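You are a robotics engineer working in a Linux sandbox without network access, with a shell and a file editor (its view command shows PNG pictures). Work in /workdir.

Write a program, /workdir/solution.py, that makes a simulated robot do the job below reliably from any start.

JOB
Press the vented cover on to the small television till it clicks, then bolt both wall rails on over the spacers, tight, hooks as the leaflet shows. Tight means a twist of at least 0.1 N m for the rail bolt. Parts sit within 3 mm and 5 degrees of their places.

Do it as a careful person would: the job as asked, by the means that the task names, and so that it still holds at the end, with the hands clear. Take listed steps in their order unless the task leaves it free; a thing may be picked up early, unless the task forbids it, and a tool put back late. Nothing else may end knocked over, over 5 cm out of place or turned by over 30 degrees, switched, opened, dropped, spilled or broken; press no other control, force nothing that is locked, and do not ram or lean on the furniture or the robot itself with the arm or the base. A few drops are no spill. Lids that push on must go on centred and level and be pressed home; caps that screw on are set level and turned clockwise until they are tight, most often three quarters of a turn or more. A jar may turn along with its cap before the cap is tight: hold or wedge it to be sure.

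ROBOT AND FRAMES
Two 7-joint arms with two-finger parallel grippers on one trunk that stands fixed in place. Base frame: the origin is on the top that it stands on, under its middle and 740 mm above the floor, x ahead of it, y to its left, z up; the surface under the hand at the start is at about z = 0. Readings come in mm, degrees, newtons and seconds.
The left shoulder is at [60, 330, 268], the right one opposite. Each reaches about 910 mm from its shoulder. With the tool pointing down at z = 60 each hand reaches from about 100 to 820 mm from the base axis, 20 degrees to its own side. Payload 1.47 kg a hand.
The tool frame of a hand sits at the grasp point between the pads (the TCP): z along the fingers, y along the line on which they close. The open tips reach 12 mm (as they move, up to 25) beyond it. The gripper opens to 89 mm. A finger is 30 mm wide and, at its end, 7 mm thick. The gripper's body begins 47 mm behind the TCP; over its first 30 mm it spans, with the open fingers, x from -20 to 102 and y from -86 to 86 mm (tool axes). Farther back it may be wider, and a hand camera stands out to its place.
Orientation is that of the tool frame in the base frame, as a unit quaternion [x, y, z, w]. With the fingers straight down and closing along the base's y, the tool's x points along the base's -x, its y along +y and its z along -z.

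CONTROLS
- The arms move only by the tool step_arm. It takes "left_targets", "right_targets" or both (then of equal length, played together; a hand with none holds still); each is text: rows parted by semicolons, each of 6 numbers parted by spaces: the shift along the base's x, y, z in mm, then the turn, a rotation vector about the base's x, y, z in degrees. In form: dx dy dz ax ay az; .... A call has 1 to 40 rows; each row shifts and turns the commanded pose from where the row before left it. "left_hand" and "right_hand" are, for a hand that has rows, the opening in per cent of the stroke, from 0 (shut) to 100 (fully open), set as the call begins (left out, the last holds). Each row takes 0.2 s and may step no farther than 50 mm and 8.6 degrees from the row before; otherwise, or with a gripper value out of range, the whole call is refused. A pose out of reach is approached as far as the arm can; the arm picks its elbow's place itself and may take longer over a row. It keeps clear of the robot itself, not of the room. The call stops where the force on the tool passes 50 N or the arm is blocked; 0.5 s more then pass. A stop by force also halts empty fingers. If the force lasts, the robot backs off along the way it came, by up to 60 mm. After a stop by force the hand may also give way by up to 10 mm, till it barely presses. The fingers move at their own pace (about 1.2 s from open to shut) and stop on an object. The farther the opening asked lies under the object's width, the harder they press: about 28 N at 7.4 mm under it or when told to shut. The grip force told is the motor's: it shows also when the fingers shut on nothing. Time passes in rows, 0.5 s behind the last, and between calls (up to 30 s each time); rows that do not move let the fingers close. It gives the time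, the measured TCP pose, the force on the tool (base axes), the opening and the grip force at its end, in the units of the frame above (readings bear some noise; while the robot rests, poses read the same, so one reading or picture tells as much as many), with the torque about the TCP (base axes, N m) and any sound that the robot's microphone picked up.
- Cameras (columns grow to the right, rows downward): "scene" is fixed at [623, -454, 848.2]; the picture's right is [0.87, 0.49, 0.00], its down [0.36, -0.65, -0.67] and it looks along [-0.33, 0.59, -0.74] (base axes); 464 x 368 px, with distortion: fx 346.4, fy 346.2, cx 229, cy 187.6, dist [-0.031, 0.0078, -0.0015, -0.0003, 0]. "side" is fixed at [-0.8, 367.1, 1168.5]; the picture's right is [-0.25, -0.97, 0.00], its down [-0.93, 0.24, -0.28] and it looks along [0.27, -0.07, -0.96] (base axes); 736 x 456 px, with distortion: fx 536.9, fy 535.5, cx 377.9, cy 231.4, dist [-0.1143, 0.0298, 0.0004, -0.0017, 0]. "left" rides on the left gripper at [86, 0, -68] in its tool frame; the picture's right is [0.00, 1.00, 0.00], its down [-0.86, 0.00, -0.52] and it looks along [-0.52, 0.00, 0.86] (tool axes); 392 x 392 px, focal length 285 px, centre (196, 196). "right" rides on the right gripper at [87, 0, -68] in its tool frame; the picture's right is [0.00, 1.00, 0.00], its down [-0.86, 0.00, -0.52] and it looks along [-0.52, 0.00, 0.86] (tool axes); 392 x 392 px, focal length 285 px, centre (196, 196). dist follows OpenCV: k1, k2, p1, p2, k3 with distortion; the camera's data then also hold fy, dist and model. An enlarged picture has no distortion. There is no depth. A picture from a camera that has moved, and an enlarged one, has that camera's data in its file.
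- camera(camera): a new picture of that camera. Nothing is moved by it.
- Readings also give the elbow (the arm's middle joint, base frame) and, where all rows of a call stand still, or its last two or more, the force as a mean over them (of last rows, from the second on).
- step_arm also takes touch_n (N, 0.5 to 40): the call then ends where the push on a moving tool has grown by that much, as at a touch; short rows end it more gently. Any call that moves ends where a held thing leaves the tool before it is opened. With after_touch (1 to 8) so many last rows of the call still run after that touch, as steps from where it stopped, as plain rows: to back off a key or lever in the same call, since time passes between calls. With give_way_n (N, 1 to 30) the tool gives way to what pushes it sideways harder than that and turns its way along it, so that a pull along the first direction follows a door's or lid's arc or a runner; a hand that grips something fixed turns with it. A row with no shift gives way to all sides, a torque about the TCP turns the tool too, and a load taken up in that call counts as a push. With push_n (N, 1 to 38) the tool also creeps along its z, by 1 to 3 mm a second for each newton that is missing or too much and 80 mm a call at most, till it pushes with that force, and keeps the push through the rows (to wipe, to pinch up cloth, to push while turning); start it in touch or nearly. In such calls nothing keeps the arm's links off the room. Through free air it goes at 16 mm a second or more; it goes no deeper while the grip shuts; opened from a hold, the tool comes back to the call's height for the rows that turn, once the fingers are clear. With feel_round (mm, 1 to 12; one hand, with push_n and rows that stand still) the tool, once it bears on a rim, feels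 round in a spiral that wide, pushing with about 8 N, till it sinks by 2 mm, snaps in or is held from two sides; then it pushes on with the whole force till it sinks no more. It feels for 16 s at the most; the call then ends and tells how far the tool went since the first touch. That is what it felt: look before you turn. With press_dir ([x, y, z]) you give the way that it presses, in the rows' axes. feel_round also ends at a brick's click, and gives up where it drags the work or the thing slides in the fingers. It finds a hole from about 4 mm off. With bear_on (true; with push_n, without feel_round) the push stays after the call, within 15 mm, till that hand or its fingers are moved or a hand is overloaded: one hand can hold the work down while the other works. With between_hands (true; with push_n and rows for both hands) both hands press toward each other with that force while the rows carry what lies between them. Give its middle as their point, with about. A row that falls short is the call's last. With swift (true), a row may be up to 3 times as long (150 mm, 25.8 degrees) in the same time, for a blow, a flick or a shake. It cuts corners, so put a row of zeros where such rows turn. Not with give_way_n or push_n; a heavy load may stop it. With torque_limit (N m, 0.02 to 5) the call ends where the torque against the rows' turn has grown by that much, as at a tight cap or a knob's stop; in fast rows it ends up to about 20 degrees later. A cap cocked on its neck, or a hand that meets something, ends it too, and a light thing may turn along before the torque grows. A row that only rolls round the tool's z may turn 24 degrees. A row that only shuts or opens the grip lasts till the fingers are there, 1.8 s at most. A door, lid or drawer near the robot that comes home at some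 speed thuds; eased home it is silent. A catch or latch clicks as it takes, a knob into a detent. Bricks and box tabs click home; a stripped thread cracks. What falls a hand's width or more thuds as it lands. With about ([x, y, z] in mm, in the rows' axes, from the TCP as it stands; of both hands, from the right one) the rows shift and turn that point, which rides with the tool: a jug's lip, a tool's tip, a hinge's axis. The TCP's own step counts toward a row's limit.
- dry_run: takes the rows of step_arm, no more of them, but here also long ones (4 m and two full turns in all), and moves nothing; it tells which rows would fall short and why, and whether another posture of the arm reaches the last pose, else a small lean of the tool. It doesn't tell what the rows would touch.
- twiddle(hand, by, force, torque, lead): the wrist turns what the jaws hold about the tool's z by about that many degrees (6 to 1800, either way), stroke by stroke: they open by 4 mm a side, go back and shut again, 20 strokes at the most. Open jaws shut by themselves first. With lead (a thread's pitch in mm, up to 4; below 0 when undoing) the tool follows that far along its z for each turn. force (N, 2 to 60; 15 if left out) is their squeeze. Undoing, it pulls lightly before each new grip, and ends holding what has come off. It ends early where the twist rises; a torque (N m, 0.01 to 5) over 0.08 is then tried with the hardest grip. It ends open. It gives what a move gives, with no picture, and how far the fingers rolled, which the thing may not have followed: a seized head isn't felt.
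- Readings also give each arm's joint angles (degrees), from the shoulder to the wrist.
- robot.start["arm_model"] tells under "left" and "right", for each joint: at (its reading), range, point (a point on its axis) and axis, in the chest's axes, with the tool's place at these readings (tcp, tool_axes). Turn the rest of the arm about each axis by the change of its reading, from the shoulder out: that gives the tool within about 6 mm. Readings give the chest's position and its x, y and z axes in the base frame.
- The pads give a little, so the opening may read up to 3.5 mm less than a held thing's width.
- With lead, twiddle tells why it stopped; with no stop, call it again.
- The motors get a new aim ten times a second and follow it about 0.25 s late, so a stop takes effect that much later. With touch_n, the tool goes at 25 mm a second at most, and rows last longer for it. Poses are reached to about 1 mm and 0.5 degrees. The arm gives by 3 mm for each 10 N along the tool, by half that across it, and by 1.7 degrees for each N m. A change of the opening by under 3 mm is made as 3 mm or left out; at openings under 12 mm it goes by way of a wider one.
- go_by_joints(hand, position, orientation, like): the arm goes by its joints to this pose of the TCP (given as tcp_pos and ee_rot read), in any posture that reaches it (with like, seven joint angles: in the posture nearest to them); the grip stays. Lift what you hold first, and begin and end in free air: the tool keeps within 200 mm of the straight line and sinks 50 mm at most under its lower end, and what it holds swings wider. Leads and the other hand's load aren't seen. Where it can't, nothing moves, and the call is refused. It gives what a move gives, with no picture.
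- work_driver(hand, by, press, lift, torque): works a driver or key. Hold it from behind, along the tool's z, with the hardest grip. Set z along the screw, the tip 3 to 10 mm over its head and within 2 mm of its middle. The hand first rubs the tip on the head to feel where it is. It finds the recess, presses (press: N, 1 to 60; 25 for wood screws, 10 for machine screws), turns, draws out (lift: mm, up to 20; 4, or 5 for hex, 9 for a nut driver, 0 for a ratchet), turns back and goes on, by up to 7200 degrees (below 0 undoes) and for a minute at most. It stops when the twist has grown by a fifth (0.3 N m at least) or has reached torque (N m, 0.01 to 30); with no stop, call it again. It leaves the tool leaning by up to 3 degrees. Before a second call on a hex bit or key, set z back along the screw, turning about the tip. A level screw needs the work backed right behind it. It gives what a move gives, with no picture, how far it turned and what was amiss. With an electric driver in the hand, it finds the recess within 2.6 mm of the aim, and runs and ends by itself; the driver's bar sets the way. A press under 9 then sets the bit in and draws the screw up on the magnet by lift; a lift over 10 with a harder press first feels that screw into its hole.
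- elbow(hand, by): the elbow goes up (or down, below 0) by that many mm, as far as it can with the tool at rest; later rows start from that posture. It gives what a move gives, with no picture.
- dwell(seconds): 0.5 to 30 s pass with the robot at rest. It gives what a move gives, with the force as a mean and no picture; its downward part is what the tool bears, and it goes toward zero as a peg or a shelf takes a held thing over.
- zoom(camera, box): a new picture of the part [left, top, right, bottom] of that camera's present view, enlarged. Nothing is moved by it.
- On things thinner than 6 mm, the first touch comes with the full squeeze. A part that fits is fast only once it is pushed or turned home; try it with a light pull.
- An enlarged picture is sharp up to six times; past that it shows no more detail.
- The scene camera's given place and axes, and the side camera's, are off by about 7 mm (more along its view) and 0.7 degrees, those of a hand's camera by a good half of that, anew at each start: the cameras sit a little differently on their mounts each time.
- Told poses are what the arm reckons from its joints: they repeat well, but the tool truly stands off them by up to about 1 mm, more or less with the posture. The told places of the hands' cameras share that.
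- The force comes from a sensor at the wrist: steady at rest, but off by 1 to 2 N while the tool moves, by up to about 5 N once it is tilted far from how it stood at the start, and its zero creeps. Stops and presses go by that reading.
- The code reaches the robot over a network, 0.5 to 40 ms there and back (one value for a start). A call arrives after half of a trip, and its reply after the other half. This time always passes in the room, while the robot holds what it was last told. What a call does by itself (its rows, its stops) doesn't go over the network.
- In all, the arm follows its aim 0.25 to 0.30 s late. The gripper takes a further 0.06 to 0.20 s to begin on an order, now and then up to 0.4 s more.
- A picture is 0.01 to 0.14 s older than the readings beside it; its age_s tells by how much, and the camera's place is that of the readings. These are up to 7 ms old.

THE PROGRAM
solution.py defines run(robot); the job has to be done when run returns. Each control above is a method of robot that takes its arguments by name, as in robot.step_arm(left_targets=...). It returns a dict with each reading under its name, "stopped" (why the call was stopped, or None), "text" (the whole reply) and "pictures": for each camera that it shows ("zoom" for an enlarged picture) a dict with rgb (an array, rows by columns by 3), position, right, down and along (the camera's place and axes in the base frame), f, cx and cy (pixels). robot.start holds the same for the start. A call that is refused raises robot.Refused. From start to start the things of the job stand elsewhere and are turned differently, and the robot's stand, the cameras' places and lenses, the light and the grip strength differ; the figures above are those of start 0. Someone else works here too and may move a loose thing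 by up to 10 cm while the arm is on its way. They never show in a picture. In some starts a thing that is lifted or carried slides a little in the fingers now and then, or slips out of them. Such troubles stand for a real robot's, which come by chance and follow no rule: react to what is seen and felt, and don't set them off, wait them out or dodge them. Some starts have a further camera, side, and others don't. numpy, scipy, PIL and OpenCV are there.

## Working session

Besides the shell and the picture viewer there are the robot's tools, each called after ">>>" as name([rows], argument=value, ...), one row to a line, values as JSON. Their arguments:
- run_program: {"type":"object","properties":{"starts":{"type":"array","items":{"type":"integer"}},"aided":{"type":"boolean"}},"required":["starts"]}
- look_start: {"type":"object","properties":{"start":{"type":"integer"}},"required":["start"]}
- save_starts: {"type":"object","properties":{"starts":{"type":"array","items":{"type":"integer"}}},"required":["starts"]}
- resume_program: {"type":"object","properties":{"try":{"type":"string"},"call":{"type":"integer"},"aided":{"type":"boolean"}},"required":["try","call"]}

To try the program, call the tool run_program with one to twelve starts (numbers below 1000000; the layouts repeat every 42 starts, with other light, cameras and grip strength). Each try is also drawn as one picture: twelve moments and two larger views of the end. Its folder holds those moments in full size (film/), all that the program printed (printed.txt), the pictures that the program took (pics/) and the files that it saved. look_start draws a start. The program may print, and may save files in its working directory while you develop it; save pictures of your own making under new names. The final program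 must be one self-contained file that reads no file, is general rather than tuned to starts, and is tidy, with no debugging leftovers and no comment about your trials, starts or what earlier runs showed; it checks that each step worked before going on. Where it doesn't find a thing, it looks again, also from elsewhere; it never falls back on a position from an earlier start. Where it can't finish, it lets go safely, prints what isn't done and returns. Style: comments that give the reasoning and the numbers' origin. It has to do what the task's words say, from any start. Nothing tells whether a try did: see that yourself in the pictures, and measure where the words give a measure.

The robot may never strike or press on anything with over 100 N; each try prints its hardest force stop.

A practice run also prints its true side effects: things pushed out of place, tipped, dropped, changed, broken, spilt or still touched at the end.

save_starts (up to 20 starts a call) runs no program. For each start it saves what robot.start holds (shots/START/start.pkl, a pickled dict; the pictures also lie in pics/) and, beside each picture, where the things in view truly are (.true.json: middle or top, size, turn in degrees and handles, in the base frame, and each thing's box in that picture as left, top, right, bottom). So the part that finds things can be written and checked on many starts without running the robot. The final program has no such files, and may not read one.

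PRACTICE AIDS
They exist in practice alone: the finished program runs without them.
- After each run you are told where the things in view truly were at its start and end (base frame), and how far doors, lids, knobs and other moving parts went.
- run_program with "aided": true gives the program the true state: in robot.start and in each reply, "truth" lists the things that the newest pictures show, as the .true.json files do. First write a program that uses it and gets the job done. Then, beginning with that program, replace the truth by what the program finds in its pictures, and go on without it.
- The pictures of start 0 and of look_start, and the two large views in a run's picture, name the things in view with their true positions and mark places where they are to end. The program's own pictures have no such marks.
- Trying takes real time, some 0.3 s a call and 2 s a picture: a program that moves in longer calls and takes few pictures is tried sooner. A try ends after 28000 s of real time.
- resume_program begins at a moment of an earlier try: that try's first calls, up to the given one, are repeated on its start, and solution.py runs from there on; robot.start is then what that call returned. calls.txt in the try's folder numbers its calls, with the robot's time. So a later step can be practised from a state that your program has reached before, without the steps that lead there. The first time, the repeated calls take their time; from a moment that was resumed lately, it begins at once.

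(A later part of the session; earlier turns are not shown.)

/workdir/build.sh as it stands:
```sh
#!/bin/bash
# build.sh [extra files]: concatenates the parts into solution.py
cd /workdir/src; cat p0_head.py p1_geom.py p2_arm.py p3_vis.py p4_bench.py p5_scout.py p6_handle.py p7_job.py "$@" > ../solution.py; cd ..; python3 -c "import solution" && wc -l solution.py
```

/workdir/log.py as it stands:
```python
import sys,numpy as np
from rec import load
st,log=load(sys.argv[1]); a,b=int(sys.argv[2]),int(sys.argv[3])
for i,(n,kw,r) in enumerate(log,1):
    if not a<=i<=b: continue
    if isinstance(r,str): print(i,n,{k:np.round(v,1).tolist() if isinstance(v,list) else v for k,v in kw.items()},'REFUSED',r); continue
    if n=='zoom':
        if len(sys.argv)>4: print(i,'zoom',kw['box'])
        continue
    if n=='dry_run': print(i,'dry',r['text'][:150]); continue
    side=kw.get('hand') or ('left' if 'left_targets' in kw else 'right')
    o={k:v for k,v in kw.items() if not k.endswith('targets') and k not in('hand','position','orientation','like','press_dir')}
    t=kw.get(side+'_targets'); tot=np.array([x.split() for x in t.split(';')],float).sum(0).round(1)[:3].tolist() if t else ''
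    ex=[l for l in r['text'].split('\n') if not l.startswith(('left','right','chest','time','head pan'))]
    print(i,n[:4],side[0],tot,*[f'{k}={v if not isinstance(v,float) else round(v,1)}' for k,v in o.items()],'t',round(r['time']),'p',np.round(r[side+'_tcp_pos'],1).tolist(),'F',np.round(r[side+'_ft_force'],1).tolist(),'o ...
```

>>> run_program(starts=[328,332,333], aided=true)

```text
start 328: the program ran to its end; ended at 655 s after 525 calls; force stops 0; side effects: none; picture: runs/050_start328/film.png
truly, at the start (base frame, mm): rail spacer middle [391.0, 642.0, 7.0], turned 163.0 degrees; rail spacer middle [560.0, 369.0, 7.0], turned -94.0 degrees; rail spacer middle [443.0, 478.0, 7.0], turned 47.0 degrees; rail spacer middle [165.0, 240.0, 7.0], turned -138.0 degrees; short wall rail middle [296.0, -180.0, 13.0], turned -91.0 degrees; short wall rail middle [396.0, -417.0, 13.0], turned 89.0 degrees; vented cover middle [213.0, 469.0, 19.0], turned -163.0 degrees; rail bolt middle [115.0, -233.0, 13.0], turned -72.0 degrees; rail bolt middle [228.0, -359.0, 13.0], turned -162.0 degrees; rail bolt middle [152.0, -200.0, 13.0], turned 11.0 degrees; rail bolt middle [163.0, -239.0, 13.0], turned -54.0 degrees; electric cross screwdriver middle [549.0, -208.0, 159.0], turned -101.0 degrees; way bar (green end pushed in: it drives in; red: o middle [544.0, -207.0, 108.0], slid to 5.0 (shut -5.0, open 5.0); leaflet middle [631.0, 110.0, 133.0], turned -90.0 degrees; small television middle [357.0, 110.0, 33.0], turned -90.0 degrees; cross screwdriver middle [499.0, 491.0, 15.0], turned -84.0 degrees
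truly, at the end (base frame, mm): rail spacer middle [300.0, 60.0, 62.0], turned 57.0 degrees; rail spacer middle [400.0, 60.0, 62.0], turned 134.0 degrees; rail spacer middle [300.0, 159.0, 62.0], turned -13.0 degrees; rail spacer middle [400.0, 159.0, 62.0], turned -124.0 degrees; short wall rail middle [351.0, 159.0, 82.0], turned -90.0 degrees; short wall rail middle [349.0, 59.0, 82.0], turned -90.0 degrees; vented cover middle [350.0, 110.0, 56.0], turned -90.0 degrees; rail bolt middle [300.0, 160.0, 62.0], turned -162.0 degrees; rail bolt middle [300.0, 60.0, 62.0], turned -87.0 degrees; rail bolt middle [400.0, 159.0, 62.0], turned -79.0 degrees; rail bolt middle [400.0, 59.0, 62.0], turned -178.0 degrees; coin middle [170.0, 892.0, 209.0], turned -90.0 degrees; coin middle [120.0, 902.0, 209.0], turned -90.0 degrees
truly, parts that move: way bar (green end pushed in: it drives in; red: o slides from -5 (shut) to 5 (open) mm: 5 at the start, 5 to 5 on the way, 5 at the end; electric cross screwdriver shaft turns from 0 (shut) to 360 (open) degrees: 0 at the start, -7629.6 to 0 on the way, -7629.6 at the end
148 TROUBLE fit_spacer (1,) the spacer is not between the fingers
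Done: the cover is on and both rails are bolted tight.
calls 482 cpu 41

start 332: the program ran to its end; ended at 696 s after 550 calls; force stops 0; side effects: none; picture: runs/050_start332/film.png
truly, at the start (base frame, mm): rail spacer middle [497.0, 127.0, 7.0], turned -62.0 degrees; rail spacer middle [294.0, 164.0, 7.0], turned 50.0 degrees; rail spacer middle [413.0, 159.0, 7.0], turned -85.0 degrees; rail spacer middle [123.0, -72.0, 7.0], turned -56.0 degrees; short wall rail middle [330.0, -480.0, 13.0], turned -88.0 degrees; short wall rail middle [50.0, -574.0, 13.0], turned 0.0 degrees; vented cover middle [170.0, 169.0, 19.0], turned -83.0 degrees; rail bolt middle [458.0, -479.0, 13.0], turned 24.0 degrees; rail bolt middle [436.0, -645.0, 13.0], turned -158.0 degrees; rail bolt middle [464.0, -680.0, 13.0], turned 53.0 degrees; rail bolt middle [249.0, -547.0, 13.0], turned 64.0 degrees; small television middle [357.0, -190.0, 33.0], turned -90.0 degrees; leaflet middle [627.0, -189.0, 133.0], turned -91.0 degrees; cross screwdriver middle [598.0, 175.0, 15.0], turned -90.0 degrees
truly, at the end (base frame, mm): rail spacer middle [299.0, -239.0, 62.0], turned -137.0 degrees; rail spacer middle [399.0, -139.0, 62.0], turned 46.0 degrees; rail spacer middle [399.0, -239.0, 62.0], turned -141.0 degrees; rail spacer middle [299.0, -138.0, 62.0], turned -100.0 degrees; short wall rail middle [349.0, -139.0, 82.0], turned -91.0 degrees; short wall rail middle [350.0, -240.0, 82.0], turned -90.0 degrees; vented cover middle [349.0, -189.0, 56.0], turned -90.0 degrees; rail bolt middle [299.0, -139.0, 62.0], turned -6.0 degrees; rail bolt middle [399.0, -239.0, 62.0], turned 129.0 degrees; rail bolt middle [299.0, -239.0, 62.0], turned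 -7.0 degrees
truly, parts that move: way bar (green end pushed in: it drives in; red: o slides from -5 (shut) to 5 (open) mm: 5 at the start, 5 to 5 on the way, 5 at the end; electric cross screwdriver shaft turns from 0 (shut) to 360 (open) degrees: 0 at the start, -7638.4 to 0 on the way, -7638.4 at the end
144 TROUBLE fit_spacer (1,) the spacer is not between the fingers
183 TROUBLE fit_spacer (2,) the spacer has been moved
322 TROUBLE fit_rail (0, 1) the rail is not between the fingers
Done: the cover is on and both rails are bolted tight.
calls 503 cpu 44

start 333: the program ran to its end; ended at 635 s after 521 calls; force stops 0; side effects: none; picture: runs/050_start333/film.png
truly, at the start (base frame, mm): rail spacer middle [405.0, 725.0, 7.0], turned -130.0 degrees; rail spacer middle [134.0, 396.0, 7.0], turned -93.0 degrees; rail spacer middle [540.0, 466.0, 7.0], turned -124.0 degrees; rail spacer middle [427.0, 600.0, 7.0], turned -164.0 degrees; short wall rail middle [310.0, -74.0, 13.0], turned -87.0 degrees; short wall rail middle [79.0, -186.0, 13.0], turned -43.0 degrees; vented cover middle [198.0, 593.0, 19.0], turned 19.0 degrees; rail bolt middle [386.0, -253.0, 13.0], turned 54.0 degrees; rail bolt middle [467.0, -173.0, 13.0], turned 40.0 degrees; rail bolt middle [239.0, -311.0, 13.0], turned 73.0 degrees; rail bolt middle [322.0, -160.0, 13.0], turned 177.0 degrees; electric cross screwdriver middle [554.0, -115.0, 159.0], turned -93.0 degrees; way bar (green end pushed in: it drives in; red: o middle [549.0, -115.0, 108.0], slid to 5.0 (shut -5.0, open 5.0); coin middle [170.0, 992.0, 209.0], turned -90.0 degrees; electric cross screwdriver shaft middle [555.0, -115.0, 55.0], turned to 0.0 degrees (shut 0.0, open 360.0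); tool block middle [555.0, -115.0, 35.0], turned -93.0 degrees
truly, at the end (base frame, mm): rail spacer middle [301.0, 160.0, 62.0], turned 110.0 degrees; rail spacer middle [400.0, 261.0, 62.0], turned -108.0 degrees; rail spacer middle [300.0, 261.0, 62.0], turned 101.0 degrees; rail spacer middle [401.0, 160.0, 62.0], turned 106.0 degrees; short wall rail middle [349.0, 260.0, 82.0], turned -90.0 degrees; short wall rail middle [352.0, 159.0, 82.0], turned -90.0 degrees; vented cover middle [350.0, 210.0, 56.0], turned -90.0 degrees; rail bolt middle [300.0, 160.0, 62.0], turned -52.0 degrees; rail bolt middle [300.0, 260.0, 62.0], turned 145.0 degrees; rail bolt middle [400.0, 160.0, 62.0], turned -7.0 degrees; rail bolt middle [400.0, 260.0, 62.0], turned 52.0 degrees
truly, parts that move: way bar (green end pushed in: it drives in; red: o slides from -5 (shut) to 5 (open) mm: 5 at the start, 5 to 5 on the way, 5 at the end; electric cross screwdriver shaft turns from 0 (shut) to 360 (open) degrees: 0 at the start, -7665.3 to 0 on the way, -7665.3 at the end
144 TROUBLE fit_spacer (1,) the spacer is not between the fingers
284 TROUBLE fit_rail (0, 1) the rail is not between the fingers
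Done: the cover is on and both rails are bolted tight.
calls 475 cpu 43
```

```bash
cd /workdir && for s in 328 332 333; do echo == $s; grep -h "TAKE\|rail touch\|rail error\|refused\|TROUBLE\|grip rail" runs/050_start$s/notes.txt | cut -c1-150; done
```

```text
== 328
145 TAKE BACK spacer True
148 TROUBLE fit_spacer (1,) the spacer is not between the fingers
248 grip rail left 34.0 [-0.7 -0.5 -7. ] 0
256 rail touch 6.8
260 rail error (array([ 2.2, -0.2]), 0.35)
261 TAKE BACK rail False
267 rail touch 0.1
271 rail error (array([-1.5, -0.2]), -0.23)
272 TAKE BACK rail False
281 rail touch 0.1
285 rail error (array([ 0.4, -0.2]), -0.27)
297 grip rail right 34.0 [ 0.5 -0.4  0.2] 0
311 rail touch -0.1
315 rail error (array([ 0.9, -0.7]), -0.5)
== 332
141 TAKE BACK spacer True
144 TROUBLE fit_spacer (1,) the spacer is not between the fingers
183 TROUBLE fit_spacer (2,) the spacer has been moved
249 grip rail right 34.1 [-0.3 -0.  -6.6] 0
257 rail touch 6.9
261 rail error (array([ 1.5, -0.2]), 0.45)
262 TAKE BACK rail False
269 rail touch -0.1
273 rail error (array([-1.5, -0.2]), -0.27)
274 TAKE BACK rail False
283 rail touch 0.2
287 rail error (array([-0. , -0.1]), -0.18)
302 grip rail right 34.1 [-0.2  0.1 -0.8] 0
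314 rail touch -0.3
318 rail error (array([1.5, 0. ]), -0.1)
319 TAKE BACK rail True
322 TROUBLE fit_rail (0, 1) the rail is not between the fingers
337 grip rail right 34.1 [-0.1  0.7  0.2] 0
347 rail touch 0.2
351 rail error (array([ 0.6, -0.7]), 0.12)
== 333
141 TAKE BACK spacer True
144 TROUBLE fit_spacer (1,) the spacer is not between the fingers
224 grip rail left 34.1 [ 0.5 -0.  -6.6] 0
235 rail touch 6.6
239 rail error (array([1.9, 0.4]), -0.24)
240 TAKE BACK rail False
249 rail touch 0.0
253 rail error (array([-1.3, -0.4]), 0.24)
266 grip rail right 34.1 [-0.5 -0.4  0.2] 20
276 rail touch 2.6
280 rail error (array([2.1, 0.4]), -0.22)
281 TAKE BACK rail True
284 TROUBLE fit_rail (0, 1) the rail is not between the fingers
297 grip rail right 34.1 [ 0.3  0.5 -0.2] 0
306 rail touch 0.2
310 rail error (array([ 0.7, -0.1]), 0.19)
```

```bash
cd /workdir && python3 final.py && cp solution.py final_1255.py && ./build.sh dev.py
```

```text
[] 2213 lines
2287 solution.py
```

>>> run_program(starts=[334,335,336,337,338,339,340,341,342,343,344,345], aided=false)

```text
start 334: the program ran to its end; ended at 702 s after 531 calls; force stops 0; side effects: none; picture: runs/051_start334/film.png
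truly, at the start (base frame, mm): rail spacer middle [411.0, 766.0, 7.0], turned 21.0 degrees; rail spacer middle [427.0, 726.0, 7.0], turned 69.0 degrees; rail spacer middle [358.0, 567.0, 7.0], turned -127.0 degrees; rail spacer middle [377.0, 664.0, 7.0], turned -151.0 degrees; short wall rail middle [231.0, -81.0, 13.0], turned 86.0 degrees; short wall rail middle [299.0, -147.0, 13.0], turned 87.0 degrees; vented cover middle [208.0, 577.0, 19.0], turned 160.0 degrees; rail bolt middle [456.0, -52.0, 13.0], turned 165.0 degrees; rail bolt middle [425.0, -230.0, 13.0], turned 37.0 degrees; rail bolt middle [403.0, -291.0, 13.0], turned -127.0 degrees; rail bolt middle [99.0, -93.0, 13.0], turned 167.0 degrees; electric cross screwdriver middle [553.0, -132.0, 159.0], turned -130.0 degrees; way bar (green end pushed in: it drives in; red: o middle [550.0, -129.0, 108.0], slid to 5.0 (shut -5.0, open 5.0); electric cross screwdriver shaft middle [554.0, -133.0, 55.0], turned to 0.0 degrees (shut 0.0, open 360.0); tool block middle [554.0, -133.0, 35.0], turned -130.0 degrees; leaflet middle [630.0, 197.0, 133.0], turned -89.0 degrees
truly, at the end (base frame, mm): rail spacer middle [300.0, 159.0, 62.0], turned -22.0 degrees; rail spacer middle [400.0, 160.0, 62.0], turned -28.0 degrees; rail spacer middle [400.0, 260.0, 62.0], turned -172.0 degrees; rail spacer middle [300.0, 261.0, 62.0], turned 134.0 degrees; short wall rail middle [351.0, 159.0, 82.0], turned -90.0 degrees; short wall rail middle [350.0, 260.0, 82.0], turned -90.0 degrees; vented cover middle [350.0, 210.0, 56.0], turned -90.0 degrees; rail bolt middle [400.0, 260.0, 62.0], turned -100.0 degrees
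truly, parts that move: way bar (green end pushed in: it drives in; red: o slides from -5 (shut) to 5 (open) mm: 5 at the start, 5 to 5 on the way, 5 at the end; electric cross screwdriver shaft turns from 0 (shut) to 360 (open) degrees: 0 at the start, -7667.3 to 0 on the way, -7667.3 at the end
236 TROUBLE fit_rail (0, 1) the rail slipped out of the fingers
274 TROUBLE fit_rail (0, 1) the television is not where it was
295 TROUBLE fit_rail (0, 1) the television is not where it was
316 TROUBLE fit_rail (0, 1) the television is not where it was
337 TROUBLE fit_rail (0, 1) the television is not where it was
Done: the cover is on and both rails are bolted tight.
calls 531 cpu 75

start 335: the program ran to its end; ended at 592 s after 437 calls; force stops 0; side effects: none; picture: runs/051_start335/film.png
truly, at the start (base frame, mm): rail spacer middle [358.0, 692.0, 7.0], turned -80.0 degrees; rail spacer middle [372.0, 606.0, 7.0], turned -169.0 degrees; rail spacer middle [418.0, 511.0, 7.0], turned -159.0 degrees; rail spacer middle [177.0, 437.0, 7.0], turned 82.0 degrees; short wall rail middle [91.0, -193.0, 13.0], turned 52.0 degrees; short wall rail middle [348.0, -120.0, 13.0], turned 79.0 degrees; vented cover middle [208.0, 641.0, 19.0], turned 52.0 degrees; rail bolt middle [457.0, -193.0, 13.0], turned 45.0 degrees; rail bolt middle [355.0, -50.0, 13.0], turned 150.0 degrees; rail bolt middle [377.0, -348.0, 13.0], turned -93.0 degrees; electric cross screwdriver middle [515.0, -97.0, 159.0], turned -87.0 degrees; way bar (green end pushed in: it drives in; red: o middle [510.0, -97.0, 108.0], slid to 5.0 (shut -5.0, open 5.0); electric cross screwdriver shaft middle [516.0, -97.0, 55.0], turned to 0.0 degrees (shut 0.0, open 360.0); tool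 block middle [516.0, -97.0, 35.0], turned -87.0 degrees; small television middle [357.0, 210.0, 33.0], turned -90.0 degrees; leaflet middle [631.0, 210.0, 133.0], turned -90.0 degrees
truly, at the end (base frame, mm): rail spacer middle [300.0, 160.0, 62.0], turned -173.0 degrees; rail spacer middle [400.0, 160.0, 62.0], turned 160.0 degrees; rail spacer middle [300.0, 260.0, 62.0], turned -174.0 degrees; rail spacer middle [400.0, 260.0, 62.0], turned 22.0 degrees; short wall rail middle [350.0, 160.0, 82.0], turned -90.0 degrees; short wall rail middle [349.0, 259.0, 82.0], turned -90.0 degrees; vented cover middle [350.0, 210.0, 56.0], turned -90.0 degrees
truly, parts that move: way bar (green end pushed in: it drives in; red: o slides from -5 (shut) to 5 (open) mm: 5 at the start, 5 to 5 on the way, 5 at the end; electric cross screwdriver shaft turns from 0 (shut) to 360 (open) degrees: 0 at the start, -7626.8 to 0 on the way, -7626.8 at the end
76 TROUBLE fit_cover () the cover slipped out of the fingers
Done: the cover is on and both rails are bolted tight.
calls 437 cpu 36

start 336: the program ran to its end; ended at 634 s after 467 calls; force stops 0; side effects: none; picture: runs/051_start336/film.png
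truly, at the start (base frame, mm): rail spacer middle [448.0, 501.0, 7.0], turned 147.0 degrees; rail spacer middle [109.0, 399.0, 7.0], turned 117.0 degrees; rail spacer middle [419.0, 715.0, 7.0], turned -97.0 degrees; rail spacer middle [370.0, 727.0, 7.0], turned -1.0 degrees; short wall rail middle [330.0, -80.0, 13.0], turned -88.0 degrees; short wall rail middle [283.0, -153.0, 13.0], turned -103.0 degrees; vented cover middle [309.0, 559.0, 19.0], turned 98.0 degrees; rail bolt middle [227.0, -310.0, 13.0], turned 180.0 degrees; rail bolt middle [169.0, 4.0, 13.0], turned 62.0 degrees; rail bolt middle [477.0, -190.0, 13.0], turned 119.0 degrees; rail bolt middle [152.0, -133.0, 13.0], turned 131.0 degrees; electric cross screwdriver middle [620.0, -105.0, 159.0], turned -119.0 degrees; way bar (green end pushed in: it drives in; red: o middle [616.0, -103.0, 108.0], slid to 5.0 (shut -5.0, open 5.0); tool block middle [621.0, -106.0, 35.0], turned -119.0 degrees; leaflet middle [631.0, 210.0, 133.0], turned -90.0 degrees; cross screwdriver middle [544.0, 583.0, 15.0], turned -82.0 degrees
truly, at the end (base frame, mm): rail spacer middle [300.0, 260.0, 62.0], turned 116.0 degrees; rail spacer middle [299.0, 160.0, 62.0], turned 127.0 degrees; rail spacer middle [399.0, 159.0, 62.0], turned -65.0 degrees; short wall rail middle [348.0, 259.0, 82.0], turned -90.0 degrees; short wall rail middle [349.0, 160.0, 82.0], turned -91.0 degrees; vented cover middle [349.0, 210.0, 56.0], turned -90.0 degrees; rail bolt middle [399.0, 160.0, 62.0], turned 88.0 degrees; rail bolt middle [299.0, 160.0, 62.0], turned -9.0 degrees; rail bolt middle [299.0, 260.0, 62.0], turned -5.0 degrees
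truly, parts that move: way bar (green end pushed in: it drives in; red: o slides from -5 (shut) to 5 (open) mm: 5 at the start, 5 to 5 on the way, 5 at the end; electric cross screwdriver shaft turns from 0 (shut) to 360 (open) degrees: 0 at the start, -7651.8 to 0 on the way, -7651.8 at the end
215 TROUBLE fit_spacer (3,) a spacer had first to be moved to a free spot
Done: the cover is on and both rails are bolted tight.
calls 467 cpu 47

start 337: the program ran to its end; ended at 481 s after 430 calls; force stops 1, the hardest at 50 N; side effects: none; picture: runs/051_start337/film.png
truly, at the start (base frame, mm): rail spacer middle [364.0, 669.0, 7.0], turned 159.0 degrees; rail spacer middle [539.0, 448.0, 7.0], turned 27.0 degrees; rail spacer middle [485.0, 637.0, 7.0], turned 161.0 degrees; rail spacer middle [127.0, 443.0, 7.0], turned -172.0 degrees; short wall rail middle [210.0, -85.0, 13.0], turned -88.0 degrees; short wall rail middle [318.0, -145.0, 13.0], turned 92.0 degrees; vented cover middle [206.0, 605.0, 19.0], turned -70.0 degrees; rail bolt middle [86.0, -123.0, 13.0], turned -90.0 degrees; rail bolt middle [135.0, -222.0, 13.0], turned -115.0 degrees; electric cross screwdriver middle [525.0, -151.0, 159.0], turned -112.0 degrees; way bar (green end pushed in: it drives in; red: o middle [520.0, -149.0, 108.0], slid to 5.0 (shut -5.0, open 5.0); electric cross screwdriver shaft middle [525.0, -151.0, 55.0], turned to 0.0 degrees (shut 0.0, open 360.0); tool block middle [526.0, -151.0, 35.0], turned -112.0 degrees; leaflet middle [631.0, 210.0, 133.0], turned -90.0 degrees; small television middle [357.0, 210.0, 33.0], turned -90.0 degrees; cross screwdriver middle [535.0, 579.0, 15.0], turned -86.0 degrees
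truly, at the end (base frame, mm): rail spacer middle [400.0, 260.0, 62.0], turned 127.0 degrees; rail spacer middle [400.0, 161.0, 62.0], turned -107.0 degrees; rail spacer middle [300.0, 160.0, 62.0], turned 67.0 degrees; rail spacer middle [300.0, 260.0, 62.0], turned 158.0 degrees; short wall rail middle [350.0, 160.0, 82.0], turned -90.0 degrees; short wall rail middle [350.0, 260.0, 82.0], turned -90.0 degrees; vented cover middle [350.0, 210.0, 56.0], turned -90.0 degrees; rail bolt middle [90.0, 37.0, 4.0], turned -15.0 degrees; rail bolt middle [300.0, 160.0, 67.0], turned -114.0 degrees
truly, parts that move: way bar (green end pushed in: it drives in; red: o slides from -5 (shut) to 5 (open) mm: 5 at the start, 5 to 5 on the way, 5 at the end; electric cross screwdriver shaft turns from 0 (shut) to 360 (open) degrees: 0 at the start, 0 to 0 on the way, 0 at the end
126 TROUBLE fit_spacer (1,) the spacer slipped out of the fingers
300 TROUBLE fit_bolt (1,) the right arm was stopped: stopped (right hand): the held thing left the tool; the commanded pose is now the measured one
385 TROUBLE fit_bolt (3,) no hand can take a bolt
391 TROUBLE fit_bolt (3,) no hand can take a bolt
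397 TROUBLE fit_bolt (3,) no hand can take a bolt
403 TROUBLE fit_bolt (3,) no hand can take a bolt
409 TROUBLE fit_bolt (3,) no hand can take a bolt
415 TROUBLE fit_bolt (3,) no hand can take a bolt
421 TROUBLE fit_bolt (3,) no hand can take a bolt
427 TROUBLE fit_bolt (3,) no hand can take a bolt
Stopped, as no hand can take a bolt. Not done: put in bolt 4, tighten bolt 1, tighten bolt 2, tighten bolt 3, tighten bolt 4, put the driver back
calls 430 cpu 132

start 338: the program ran to its end; ended at 573 s after 406 calls; force stops 0; side effects: none; picture: runs/051_start338/film.png
truly, at the start (base frame, mm): rail spacer middle [406.0, 657.0, 7.0], turned 47.0 degrees; rail spacer middle [353.0, 520.0, 7.0], turned -51.0 degrees; rail spacer middle [403.0, 579.0, 7.0], turned -54.0 degrees; rail spacer middle [440.0, 556.0, 7.0], turned -172.0 degrees; short wall rail middle [315.0, -86.0, 13.0], turned -88.0 degrees; short wall rail middle [327.0, -164.0, 13.0], turned 90.0 degrees; vented cover middle [198.0, 562.0, 19.0], turned 117.0 degrees; electric cross screwdriver middle [507.0, -171.0, 159.0], turned -106.0 degrees; way bar (green end pushed in: it drives in; red: o middle [503.0, -170.0, 108.0], slid to 5.0 (shut -5.0, open 5.0); small television middle [357.0, 210.0, 33.0], turned -90.0 degrees; electric cross screwdriver shaft middle [508.0, -171.0, 55.0], turned to 0.0 degrees (shut 0.0, open 360.0); leaflet middle [631.0, 210.0, 133.0], turned -90.0 degrees; tool block middle [508.0, -171.0, 35.0], turned -106.0 degrees; cross screwdriver middle [540.0, 583.0, 15.0], turned -120.0 degrees
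truly, at the end (base frame, mm): rail spacer middle [300.0, 161.0, 62.0], turned -43.0 degrees; rail spacer middle [401.0, 261.0, 62.0], turned -112.0 degrees; rail spacer middle [301.0, 260.0, 62.0], turned -114.0 degrees; rail spacer middle [400.0, 161.0, 62.0], turned 143.0 degrees; short wall rail middle [351.0, 261.0, 82.0], turned -90.0 degrees; short wall rail middle [350.0, 160.0, 82.0], turned -90.0 degrees; vented cover middle [350.0, 211.0, 56.0], turned -90.0 degrees
truly, parts that move: way bar (green end pushed in: it drives in; red: o slides from -5 (shut) to 5 (open) mm: 5 at the start, 5 to 5 on the way, 5 at the end; electric cross screwdriver shaft turns from 0 (shut) to 360 (open) degrees: 0 at the start, -7708.6 to 0 on the way, -7708.6 at the end
Done: the cover is on and both rails are bolted tight.
calls 406 cpu 31

start 339: the program ran to its end; ended at 615 s after 441 calls; force stops 0; side effects: none; picture: runs/051_start339/film.png
truly, at the start (base frame, mm): rail spacer middle [438.0, 248.0, 7.0], turned 95.0 degrees; rail spacer middle [330.0, 202.0, 7.0], turned 22.0 degrees; rail spacer middle [379.0, 316.0, 7.0], turned 42.0 degrees; short wall rail middle [316.0, -484.0, 13.0], turned -87.0 degrees; short wall rail middle [357.0, -546.0, 13.0], turned 86.0 degrees; vented cover middle [192.0, 155.0, 19.0], turned 18.0 degrees; rail bolt middle [165.0, -531.0, 13.0], turned -178.0 degrees; rail bolt middle [447.0, -442.0, 13.0], turned -117.0 degrees; rail bolt middle [410.0, -601.0, 13.0], turned -112.0 degrees; rail bolt middle [460.0, -608.0, 13.0], turned -19.0 degrees; small television middle [357.0, -190.0, 33.0], turned -90.0 degrees; electric cross screwdriver middle [527.0, -541.0, 159.0], turned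 -100.0 degrees; way bar (green end pushed in: it drives in; red: o middle [523.0, -540.0, 108.0], slid to 5.0 (shut -5.0, open 5.0); leaflet middle [631.0, -190.0, 133.0], turned -90.0 degrees; electric cross screwdriver shaft middle [528.0, -541.0, 55.0], turned to 0.0 degrees (shut 0.0, open 360.0); cross screwdriver middle [523.0, 169.0, 15.0], turned -105.0 degrees
truly, at the end (base frame, mm): rail spacer middle [399.0, -240.0, 62.0], turned 35.0 degrees; short wall rail middle [349.0, -140.0, 82.0], turned -91.0 degrees; short wall rail middle [350.0, -240.0, 82.0], turned -90.0 degrees; vented cover middle [350.0, -190.0, 56.0], turned -90.0 degrees; rail bolt middle [400.0, -240.0, 62.0], turned -157.0 degrees; rail bolt middle [300.0, -240.0, 62.0], turned 53.0 degrees
truly, parts that move: way bar (green end pushed in: it drives in; red: o slides from -5 (shut) to 5 (open) mm: 5 at the start, 5 to 5 on the way, 5 at the end; electric cross screwdriver shaft turns from 0 (shut) to 360 (open) degrees: 0 at the start, -7662.3 to 0 on the way, -7662.3 at the end
174 TROUBLE fit_spacer (3,) the left arm was stopped: stopped (left hand): the held thing left the tool; the commanded pose is now the measured one
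247 TROUBLE fit_rail (0, 1) the rail slipped out of the fingers
Done: the cover is on and both rails are bolted tight.
calls 441 cpu 43

start 340: the program ran to its end; ended at 607 s after 445 calls; force stops 0; side effects: none; picture: runs/051_start340/film.png
truly, at the start (base frame, mm): rail spacer middle [379.0, 564.0, 7.0], turned -138.0 degrees; rail spacer middle [374.0, 701.0, 7.0], turned -26.0 degrees; rail spacer middle [426.0, 675.0, 7.0], turned -62.0 degrees; rail spacer middle [335.0, 486.0, 7.0], turned -32.0 degrees; short wall rail middle [264.0, -61.0, 13.0], turned -90.0 degrees; short wall rail middle [349.0, -154.0, 13.0], turned 94.0 degrees; vented cover middle [201.0, 567.0, 19.0], turned -178.0 degrees; rail bolt middle [503.0, -295.0, 13.0], turned 141.0 degrees; rail bolt middle [95.0, -72.0, 13.0], turned -61.0 degrees; rail bolt middle [93.0, -201.0, 13.0], turned -75.0 degrees; rail bolt middle [538.0, -251.0, 13.0], turned -28.0 degrees; electric cross screwdriver middle [564.0, -123.0, 159.0], turned -104.0 degrees; way bar (green end pushed in: it drives in; red: o middle [560.0, -121.0, 108.0], slid to 5.0 (shut -5.0, open 5.0); small television middle [357.0, 210.0, 33.0], turned -90.0 degrees; cross screwdriver middle [522.0, 593.0, 15.0], turned -65.0 degrees; electric cross screwdriver shaft middle [565.0, -123.0, 55.0], turned to 0.0 degrees (shut 0.0, open 360.0)
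truly, at the end (base frame, mm): rail spacer middle [300.0, 260.0, 62.0], turned 131.0 degrees; rail spacer middle [399.0, 160.0, 62.0], turned -134.0 degrees; rail spacer middle [299.0, 161.0, 62.0], turned -153.0 degrees; rail spacer middle [400.0, 260.0, 62.0], turned -48.0 degrees; short wall rail middle [352.0, 160.0, 82.0], turned -91.0 degrees; short wall rail middle [349.0, 260.0, 82.0], turned -90.0 degrees; vented cover middle [350.0, 211.0, 56.0], turned -90.0 degrees; rail bolt middle [300.0, 261.0, 62.0], turned 137.0 degrees
truly, parts that move: way bar (green end pushed in: it drives in; red: o slides from -5 (shut) to 5 (open) mm: 5 at the start, 5 to 5 on the way, 5 at the end; electric cross screwdriver shaft turns from 0 (shut) to 360 (open) degrees: 0 at the start, -7705.8 to 0 on the way, -7705.8 at the end
208 TROUBLE fit_rail (2, 3) the rail slipped out of the fingers
Done: the cover is on and both rails are bolted tight.
calls 445 cpu 39

start 341: the program ran to its end; ended at 594 s after 426 calls; force stops 0; side effects: none; picture: runs/051_start341/film.png
truly, at the start (base frame, mm): rail spacer middle [387.0, 661.0, 7.0], turned -140.0 degrees; rail spacer middle [473.0, 513.0, 7.0], turned 98.0 degrees; rail spacer middle [328.0, 728.0, 7.0], turned -126.0 degrees; rail spacer middle [406.0, 504.0, 7.0], turned -6.0 degrees; short wall rail middle [63.0, -154.0, 13.0], turned 9.0 degrees; short wall rail middle [146.0, 83.0, 13.0], turned 15.0 degrees; vented cover middle [267.0, 601.0, 19.0], turned -99.0 degrees; rail bolt middle [366.0, -271.0, 13.0], turned -158.0 degrees; rail bolt middle [340.0, -165.0, 13.0], turned -49.0 degrees; rail bolt middle [274.0, -139.0, 13.0], turned -54.0 degrees; rail bolt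 middle [305.0, -128.0, 13.0], turned 76.0 degrees; electric cross screwdriver middle [429.0, -122.0, 159.0], turned -63.0 degrees; way bar (green end pushed in: it drives in; red: o middle [425.0, -124.0, 108.0], slid to 5.0 (shut -5.0, open 5.0); electric cross screwdriver shaft middle [430.0, -121.0, 55.0], turned to 0.0 degrees (shut 0.0, open 360.0); coin middle [120.0, 1002.0, 209.0], turned -90.0 degrees; coin middle [170.0, 992.0, 209.0], turned -90.0 degrees
truly, at the end (base frame, mm): rail spacer middle [301.0, 159.0, 62.0], turned 129.0 degrees; rail spacer middle [301.0, 260.0, 62.0], turned 98.0 degrees; rail spacer middle [401.0, 160.0, 62.0], turned 159.0 degrees; rail spacer middle [401.0, 260.0, 62.0], turned -51.0 degrees; short wall rail middle [351.0, 159.0, 82.0], turned -90.0 degrees; short wall rail middle [351.0, 261.0, 82.0], turned -90.0 degrees; vented cover middle [350.0, 210.0, 56.0], turned -90.0 degrees; rail bolt middle [300.0, 160.0, 62.0], turned -131.0 degrees; rail bolt middle [400.0, 160.0, 62.0], turned -125.0 degrees; rail bolt middle [400.0, 260.0, 62.0], turned -49.0 degrees; rail bolt middle [300.0, 260.0, 62.0], turned 172.0 degrees
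truly, parts that move: way bar (green end pushed in: it drives in; red: o slides from -5 (shut) to 5 (open) mm: 5 at the start, 5 to 5 on the way, 5 at the end; electric cross screwdriver shaft turns from 0 (shut) to 360 (open) degrees: 0 at the start, -7646.7 to 0 on the way, -7646.7 at the end
Done: the cover is on and both rails are bolted tight.
calls 426 cpu 31

start 342: the program ran to its end; ended at 585 s after 428 calls; force stops 0; side effects: none; picture: runs/051_start342/film.png
truly, at the start (base frame, mm): rail spacer middle [342.0, 402.0, 7.0], turned -116.0 degrees; rail spacer middle [433.0, 428.0, 7.0], turned 116.0 degrees; rail spacer middle [196.0, 388.0, 7.0], turned 175.0 degrees; rail spacer middle [127.0, 269.0, 7.0], turned -129.0 degrees; short wall rail middle [302.0, -189.0, 13.0], turned -92.0 degrees; short wall rail middle [432.0, -412.0, 13.0], turned -71.0 degrees; vented cover middle [274.0, 550.0, 19.0], turned -62.0 degrees; rail bolt middle [364.0, -243.0, 13.0], turned -122.0 degrees; rail bolt middle [129.0, -49.0, 13.0], turned -146.0 degrees; leaflet middle [631.0, 110.0, 133.0], turned -90.0 degrees; electric cross screwdriver middle [538.0, -242.0, 159.0], turned -65.0 degrees; small television middle [357.0, 110.0, 33.0], turned -90.0 degrees; cross screwdriver middle [575.0, 459.0, 15.0], turned -68.0 degrees; tool block middle [539.0, -242.0, 35.0], turned -65.0 degrees
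truly, at the end (base frame, mm): rail spacer middle [400.0, 59.0, 62.0], turned -146.0 degrees; rail spacer middle [300.0, 60.0, 62.0], turned 55.0 degrees; rail spacer middle [299.0, 159.0, 62.0], turned 116.0 degrees; rail spacer middle [400.0, 160.0, 62.0], turned -144.0 degrees; short wall rail middle [350.0, 159.0, 82.0], turned -90.0 degrees; short wall rail middle [350.0, 60.0, 82.0], turned -90.0 degrees; vented cover middle [350.0, 110.0, 56.0], turned -90.0 degrees; coin middle [170.0, 892.0, 209.0], turned -90.0 degrees; coin middle [120.0, 902.0, 209.0], turned -90.0 degrees
truly, parts that move: way bar (green end pushed in: it drives in; red: o slides from -5 (shut) to 5 (open) mm: 5 at the start, 5 to 5 on the way, 5 at the end; electric cross screwdriver shaft turns from 0 (shut) to 360 (open) degrees: 0 at the start, -7745.5 to 0 on the way, -7745.4 at the end
192 TROUBLE fit_spacer (3,) a spacer had first to be moved to a free spot
Done: the cover is on and both rails are bolted tight.
calls 428 cpu 39

start 343: the program ran to its end; ended at 589 s after 445 calls; force stops 0; side effects: none; picture: runs/051_start343/film.png
truly, at the start (base frame, mm): rail spacer middle [308.0, 701.0, 7.0], turned -52.0 degrees; rail spacer middle [390.0, 476.0, 7.0], turned -38.0 degrees; rail spacer middle [400.0, 595.0, 7.0], turned -77.0 degrees; rail spacer middle [458.0, 568.0, 7.0], turned -77.0 degrees; short wall rail middle [306.0, -89.0, 13.0], turned -91.0 degrees; short wall rail middle [332.0, -154.0, 13.0], turned 98.0 degrees; vented cover middle [177.0, 546.0, 19.0], turned 83.0 degrees; rail bolt middle [57.0, -49.0, 13.0], turned -158.0 degrees; rail bolt middle [527.0, -238.0, 13.0], turned -45.0 degrees; rail bolt middle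 [162.0, -106.0, 13.0], turned -130.0 degrees; rail bolt middle [322.0, -304.0, 13.0], turned -133.0 degrees; electric cross screwdriver middle [522.0, -132.0, 159.0], turned -60.0 degrees; way bar (green end pushed in: it drives in; red: o middle [518.0, -134.0, 108.0], slid to 5.0 (shut -5.0, open 5.0); cross screwdriver middle [566.0, 552.0, 15.0], turned -94.0 degrees; electric cross screwdriver shaft middle [523.0, -131.0, 55.0], turned to 0.0 degrees (shut 0.0, open 360.0); small television middle [357.0, 210.0, 33.0], turned -90.0 degrees
truly, at the end (base frame, mm): rail spacer middle [300.0, 159.0, 62.0], turned -157.0 degrees; rail spacer middle [400.0, 259.0, 62.0], turned -83.0 degrees; rail spacer middle [301.0, 259.0, 62.0], turned -107.0 degrees; rail spacer middle [400.0, 160.0, 62.0], turned 126.0 degrees; short wall rail middle [351.0, 259.0, 82.0], turned -90.0 degrees; short wall rail middle [350.0, 159.0, 82.0], turned -90.0 degrees; vented cover middle [350.0, 210.0, 56.0], turned -90.0 degrees
truly, parts that move: way bar (green end pushed in: it drives in; red: o slides from -5 (shut) to 5 (open) mm: 5 at the start, 5 to 5 on the way, 5 at the end; electric cross screwdriver shaft turns from 0 (shut) to 360 (open) degrees: 0 at the start, -7758.6 to 0 on the way, -7758.6 at the end
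363 TROUBLE fit_bolt (3,) a bolt had first to be moved to a free spot
Done: the cover is on and both rails are bolted tight.
calls 445 cpu 38

start 344: the program ran to its end; ended at 563 s after 400 calls; force stops 0; side effects: none; picture: runs/051_start344/film.png
truly, at the start (base frame, mm): rail spacer middle [525.0, 398.0, 7.0], turned -119.0 degrees; rail spacer middle [469.0, 482.0, 7.0], turned -14.0 degrees; rail spacer middle [342.0, 379.0, 7.0], turned 114.0 degrees; rail spacer middle [372.0, 527.0, 7.0], turned 147.0 degrees; short wall rail middle [266.0, -215.0, 13.0], turned -103.0 degrees; short wall rail middle [415.0, -399.0, 13.0], turned 71.0 degrees; vented cover middle [164.0, 545.0, 19.0], turned -167.0 degrees; rail bolt middle [411.0, -176.0, 13.0], turned -26.0 degrees; rail bolt middle [419.0, -239.0, 13.0], turned 161.0 degrees; rail bolt middle [438.0, -313.0, 13.0], turned -4.0 degrees; electric cross screwdriver middle [528.0, -199.0, 159.0], turned -119.0 degrees; way bar (green end pushed in: it drives in; red: o middle [524.0, -197.0, 108.0], slid to 5.0 (shut -5.0, open 5.0); electric cross screwdriver shaft middle [528.0, -199.0, 55.0], turned to 0.0 degrees (shut 0.0, open 360.0); small television middle [357.0, 110.0, 33.0], turned -90.0 degrees; cross screwdriver middle [590.0, 479.0, 15.0], turned -86.0 degrees; tool block middle [529.0, -200.0, 35.0], turned -119.0 degrees
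truly, at the end (base frame, mm): rail spacer middle [400.0, 60.0, 62.0], turned -178.0 degrees; rail spacer middle [300.0, 60.0, 62.0], turned -40.0 degrees; rail spacer middle [401.0, 160.0, 62.0], turned 114.0 degrees; rail spacer middle [300.0, 161.0, 62.0], turned 87.0 degrees; short wall rail middle [352.0, 161.0, 82.0], turned -91.0 degrees; short wall rail middle [350.0, 60.0, 82.0], turned -90.0 degrees; vented cover middle [350.0, 110.0, 56.0], turned -90.0 degrees; rail bolt middle [400.0, 60.0, 62.0], turned 98.0 degrees; rail bolt middle [300.0, 61.0, 62.0], turned -48.0 degrees
truly, parts that move: way bar (green end pushed in: it drives in; red: o slides from -5 (shut) to 5 (open) mm: 5 at the start, 5 to 5 on the way, 5 at the end; electric cross screwdriver shaft turns from 0 (shut) to 360 (open) degrees: 0 at the start, -7652.3 to 0 on the way, -7652.3 at the end
Done: the cover is on and both rails are bolted tight.
calls 400 cpu 37

start 345: the program ran to its end; ended at 576 s after 408 calls; force stops 0; side effects: none; picture: runs/051_start345/film.png
truly, at the start (base frame, mm): rail spacer middle [376.0, 497.0, 7.0], turned -127.0 degrees; rail spacer middle [484.0, 488.0, 7.0], turned 52.0 degrees; rail spacer middle [415.0, 525.0, 7.0], turned -123.0 degrees; rail spacer middle [508.0, 430.0, 7.0], turned 166.0 degrees; short wall rail middle [219.0, -482.0, 13.0], turned 60.0 degrees; short wall rail middle [279.0, -357.0, 13.0], turned 88.0 degrees; vented cover middle [229.0, 422.0, 19.0], turned -69.0 degrees; rail bolt middle [209.0, -276.0, 13.0], turned -89.0 degrees; rail bolt middle [152.0, -248.0, 13.0], turned -153.0 degrees; rail bolt middle [426.0, -410.0, 13.0], turned 131.0 degrees; rail bolt middle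 [403.0, -289.0, 13.0], turned -120.0 degrees; leaflet middle [631.0, 10.0, 133.0], turned -90.0 degrees; small television middle [357.0, 10.0, 33.0], turned -90.0 degrees; electric cross screwdriver middle [511.0, -334.0, 159.0], turned -99.0 degrees; cross screwdriver middle [621.0, 363.0, 15.0], turned -60.0 degrees; way bar (green end pushed in: it drives in; red: o middle [507.0, -333.0, 108.0], slid to 5.0 (shut -5.0, open 5.0)
truly, at the end (base frame, mm): rail spacer middle [400.0, 59.0, 62.0], turned 158.0 degrees; rail spacer middle [400.0, -42.0, 62.0], turned -22.0 degrees; rail spacer middle [300.0, 59.0, 62.0], turned 162.0 degrees; rail spacer middle [300.0, -41.0, 62.0], turned 92.0 degrees; short wall rail middle [350.0, 58.0, 82.0], turned -91.0 degrees; short wall rail middle [350.0, -41.0, 82.0], turned -90.0 degrees; vented cover middle [350.0, 9.0, 56.0], turned -90.0 degrees; rail bolt middle [300.0, -41.0, 62.0], turned -145.0 degrees; coin middle [170.0, 792.0, 209.0], turned -90.0 degrees; coin middle [120.0, 802.0, 209.0], turned -90.0 degrees
truly, parts that move: way bar (green end pushed in: it drives in; red: o slides from -5 (shut) to 5 (open) mm: 5 at the start, 5 to 5 on the way, 5 at the end; electric cross screwdriver shaft turns from 0 (shut) to 360 (open) degrees: 0 at the start, -7564.8 to 0 on the way, -7564.7 at the end
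Done: the cover is on and both rails are bolted tight.
calls 408 cpu 33
```

```bash
cd /workdir; grep -v "mark\|bore\|ring\|slot" runs/051_start337/notes.txt | sed -n '/^12[0-9] /,$p' | cut -c1-170 | grep -v "measure" | head -60; python3 log.py runs/051_start337 1 430 | grep -i "stopped\|heard" | grep -v "as much as was asked" | cut -c1-260
```

```text
123 grip spacer left 14.7 [ 0.2  0.6 -0. ] 0
124 in hand spacer 0 [ 0.2 -0.2  0. ] 0.0 0.91
126 TROUBLE fit_spacer (1,) the spacer slipped out of the fingers
134 survey left [342. 716. 426.] {'cover': 0, 'spacer': 3, 'rail': 2, 'bolt': 4, 'driver': 1, 'bolt block': 1, 'other': 1}
143 grip spacer left 15.6 [ 0.6  0.  -0.1] 10
144 in hand spacer 0 [-0.6 -0.2  0. ] 0.0 1.0
146 in hand spacer 1 [-0.  0. -0.] 0.1 0.9
149 in hand spacer 1 [ 0. -0. -0.] 0.3 0.87
155 spacer touch 0.3
172 grip spacer left 16.1 [-0.1  0.7  0.1] 30
173 in hand spacer 0 [ 0.5 -0.2  0. ] 0.0 0.91
175 in hand spacer 1 [ 0. -0.  0.] -0.1 0.83
178 in hand spacer 1 [0. 0. 0.] -0.3 0.9
181 spacer touch 3.7
182 spacer felt -0.2
195 grip spacer left 14.7 [-0.   0.   0.2] 0
196 in hand spacer 0 [-0.2 -0.2  0. ] 0.0 0.94
198 in hand spacer 1 [0. 0. 0.] -0.2 0.97
200 in hand spacer 1 [ 0.   0.  -0.1] -0.2 0.94
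203 spacer touch 0.4
218 grip rail left 34.0 [-0.3 -0.1 -0.1] 0
220 in hand rail 1 [ 0.  -0.2  0.4] -0.2 0.94
222 in hand rail 1 [ 0.  -0.2  0.2] 0.2 1.0
227 rail touch 0.4
231 rail error (array([0.5, 0.2]), 0.05)
240 grip rail left 34.0 [-0.3 -0.2  0.1] 0
242 in hand rail 1 [-0.  -0.2 -3. ] -1.8 1.0
244 in hand rail 1 [ 0.  -0.   0.1] 0.1 1.0
253 rail touch 0.3
257 rail error (array([-0.1, -0.3]), -0.2)
273 grip bolt right 10.8 [0.  0.4 0.2] 30
274 in hand bolt 0 [0.  0.3 0. ] 0.0 0.93
276 in hand bolt 1 [ 0.  -0.   0.2] 0.1 0.88
279 in hand bolt 1 [ 0. -0.  0.] 0.0 0.89
283 bolt touch -0.4 [0.5 0.3]
296 grip bolt right 10.8 [0.1 0.1 0. ] 10
297 in hand bolt 0 [0.5 0.1 0. ] 0.0 0.93
299 in hand bolt 1 [0. 0. 0.] -0.0 0.89
307 survey right [ 362. -139.  426.] {'cover': 0, 'spacer': 0, 'rail': 0, 'bolt': 2, 'driver': 1, 'bolt block': 1, 'other': 1}
322 fallen bolt 0.41 [249.3  16.6  23. ] 90 0
322 fallen bolt 0.55 [213.7 111.2   6.8] 0 91
322 fallen bolt 0.62 [213.9 110.6   6.9] 174 89
322 fallen bolt 0.46 [213.8  22.1  15.2] 90 0
322 fallen bolt 0.57 [213.7  64.1   6.4] 5 88
322 fallen bolt 0.59 [213.8  62.3   6.9] 178 91
322 fallen bolt 0.34 [219.1 121.5  50.5] 90 0
322 fallen bolt 0.53 [214.5 -16.    6. ] 6 91
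322 fallen bolt 0.56 [214.5 -15.9   6.2] 5 94
327 survey right [198.  29. 426.] {'cover': 0, 'spacer': 0, 'rail': 0, 'bolt': 3, 'driver': 1, 'bolt block': 1, 'other': 1}
336 grip bolt right 10.8 [-0.  -0.1 -0.2] 0
337 in hand bolt 0 [-0.4  0.1  0. ] 0.0 0.98
339 in hand bolt 1 [ 0.  0. -0.] -0.1 0.95
341 in hand bolt 1 [-0.   0.  -0.1] -0.1 1.0
348 bolt touch 1.3 [0.5 0.5]
365 grip bolt left 10.8 [-0.1  0.2  0.1] 0
366 in hand bolt 0 [-0.2 -0.3  0. ] 0.0 1.0
368 in hand bolt 1 [ 0.  0. -0.] -0.3 0.98
371 in hand bolt 1 [-0.  0.  0.] -0.3 1.0
374 bolt touch 1.6 [-0.6 -0.3]
385 TROUBLE fit_bolt (3,) no hand can take a bolt
86 step l [0.0, 0.0, 0.0] push_n=10 t 107 p [349.4, 210.2, 87.5] F [-5.1, 0.3, 5.4] o 36.1 heard: snap
125 step l [0.0, 0.0, 90.0] t 148 p [363.5, 667.9, 120.9] F [-0.7, -0.2, 0.0] o 0.0 stopped in row 4 (left hand): the held thing left the tool; the commanded pose is now the measured one
182 step l [0.0, 0.0, 0.0] push_n=6 feel_round=3 t 211 p [300.3, 259.7, 89.8] F [0.5, 0.7, -0.6] o 16.1 the left tool went since the first touch: [-2.4, -1.8, -3.8] stopped in row 4 (left hand): it sank and bears again, or is held from two sides; the commanded
300 go_b r  t 344 p [119.4, -23.8, 162.1] F [-0.6, -0.4, 0.6] o 0.0 heard: thud stopped (right hand): the held thing left the tool; the commanded pose is now the measured one
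374 step l [0.0, 0.0, -22.7] touch_n=2.5 t 446 p [298.4, 259.5, 98.9] F [0.0, -0.2, 0.2] o 10.8 stops so far: 1, the hardest at 50 N stopped in row 21 (left hand): the force on the tool passed its limit at 50 N (the readings are from after the
```

```bash
cd /workdir && sed -n '/^22[0-9] /,/^38[0-9] /p' runs/051_start334/notes.txt | grep -v "bore" | cut -c1-150 | head -70
```

```text
220 measure rail 1.0 [0.3 0.4 0. ]
223 grip rail left 34.0 [-0.1 -0.6 -0.1] 0
225 in hand rail 1 [0.  0.  0.3] 0.1 0.96
227 in hand rail 1 [ 0.   0.2 -7.9] -3.6 0.97
229   ring 1.0 1.54
229 mark 1 spacer [0.3 0.3]
236 TROUBLE fit_rail (0, 1) the rail slipped out of the fingers
243 survey left [ 331. -163.  426.] {'cover': 0, 'spacer': 0, 'rail': 0, 'bolt': 4, 'driver': 1, 'bolt block': 1, 'other': 1}
259 fallen rail 0.58 [353.9 176.7  60.6] 86 23
259 fallen rail 0.88 [350.1 176.   79.2] 90 21
262 measure rail 0.92 [0.4 0.4 0. ]
265 measure rail 0.92 [ 0.1 -0.3  0. ]
268 grip rail left 34.0 [-0.3  0.  -0.1] 21
270 in hand rail 1 [0.  0.2 0.5] 0.5 0.86
272 in hand rail 1 [-0.   0.2  0.6] 0.8 0.86
274   ring 0.0 0.0
274 mark 1 spacer None
274 TROUBLE fit_rail (0, 1) the television is not where it was
284   ring 1.0 1.55
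284 mark 0 spacer [ 0.1 -0.8]
285   ring 1.0 1.52
285 mark 1 spacer [0.  0.2]
286   slot 1.0 1.0 [-0.2 -0.4]
286 mark 2 rail [-0.7  0.9]
287   slot 0.93 1.0 [0.  0.3]
287 mark 3 rail [-0.5  0.9]
287 again 4 [-1.1 -0.4  0. ] -0.5
293 in hand rail 1 [0.  0.2 0.4] 0.6 0.86
295   ring 0.0 0.0
295 mark 1 spacer None
295 TROUBLE fit_rail (0, 1) the television is not where it was
305   ring 1.0 1.55
305 mark 0 spacer [-0.5 -0.5]
306   ring 1.0 1.47
306 mark 1 spacer [-0.6 -1. ]
307   slot 1.0 1.0 [-0.2 -0.5]
307 mark 2 rail [0.2 1.2]
308   slot 0.93 1.0 [0.  0.3]
308 mark 3 rail [ 0.3 -0.3]
308 again 4 [1.  0.3 0. ] 0.5
314 in hand rail 1 [ 0.   0.  -0.1] -1.3 0.86
316   ring 0.0 0.0
316 mark 1 spacer None
316 TROUBLE fit_rail (0, 1) the television is not where it was
326   ring 1.0 1.54
326 mark 0 spacer [-0.6 -0.1]
327   ring 1.0 1.52
327 mark 1 spacer [-0.7 -0.5]
328   slot 1.0 1.0 [-0.2 -0.4]
328 mark 2 rail [0.1 1.7]
329   slot 0.96 1.0 [0.  0.3]
329 mark 3 rail [0.2 0.3]
329 again 4 [ 0.3 -0.4  0. ] 0.5
335 in hand rail 1 [-0.   0.1 -0.3] -2.0 0.86
337   ring 0.0 0.0
337 mark 1 spacer None
337 TROUBLE fit_rail (0, 1) the television is not where it was
347   ring 1.0 1.51
347 mark 0 spacer [-0.7  0. ]
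348   ring 1.0 1.46
348 mark 1 spacer [-0.9 -0.5]
349   slot 1.0 0.96 [-0.2 -0.5]
349 mark 2 rail [-0.   1.6]
350   slot 0.93 1.0 [0.  0.3]
350 mark 3 rail [0.  0.2]
350 again 4 [ 0.3 -0.4  0. ] 0.5
356 in hand rail 1 [ 0.   0.1 -1.2] -5.5 0.86
358   ring 1.04 0.92
358 mark 1 spacer [ 0.5 -0.7]
362 rail touch 3.4
```

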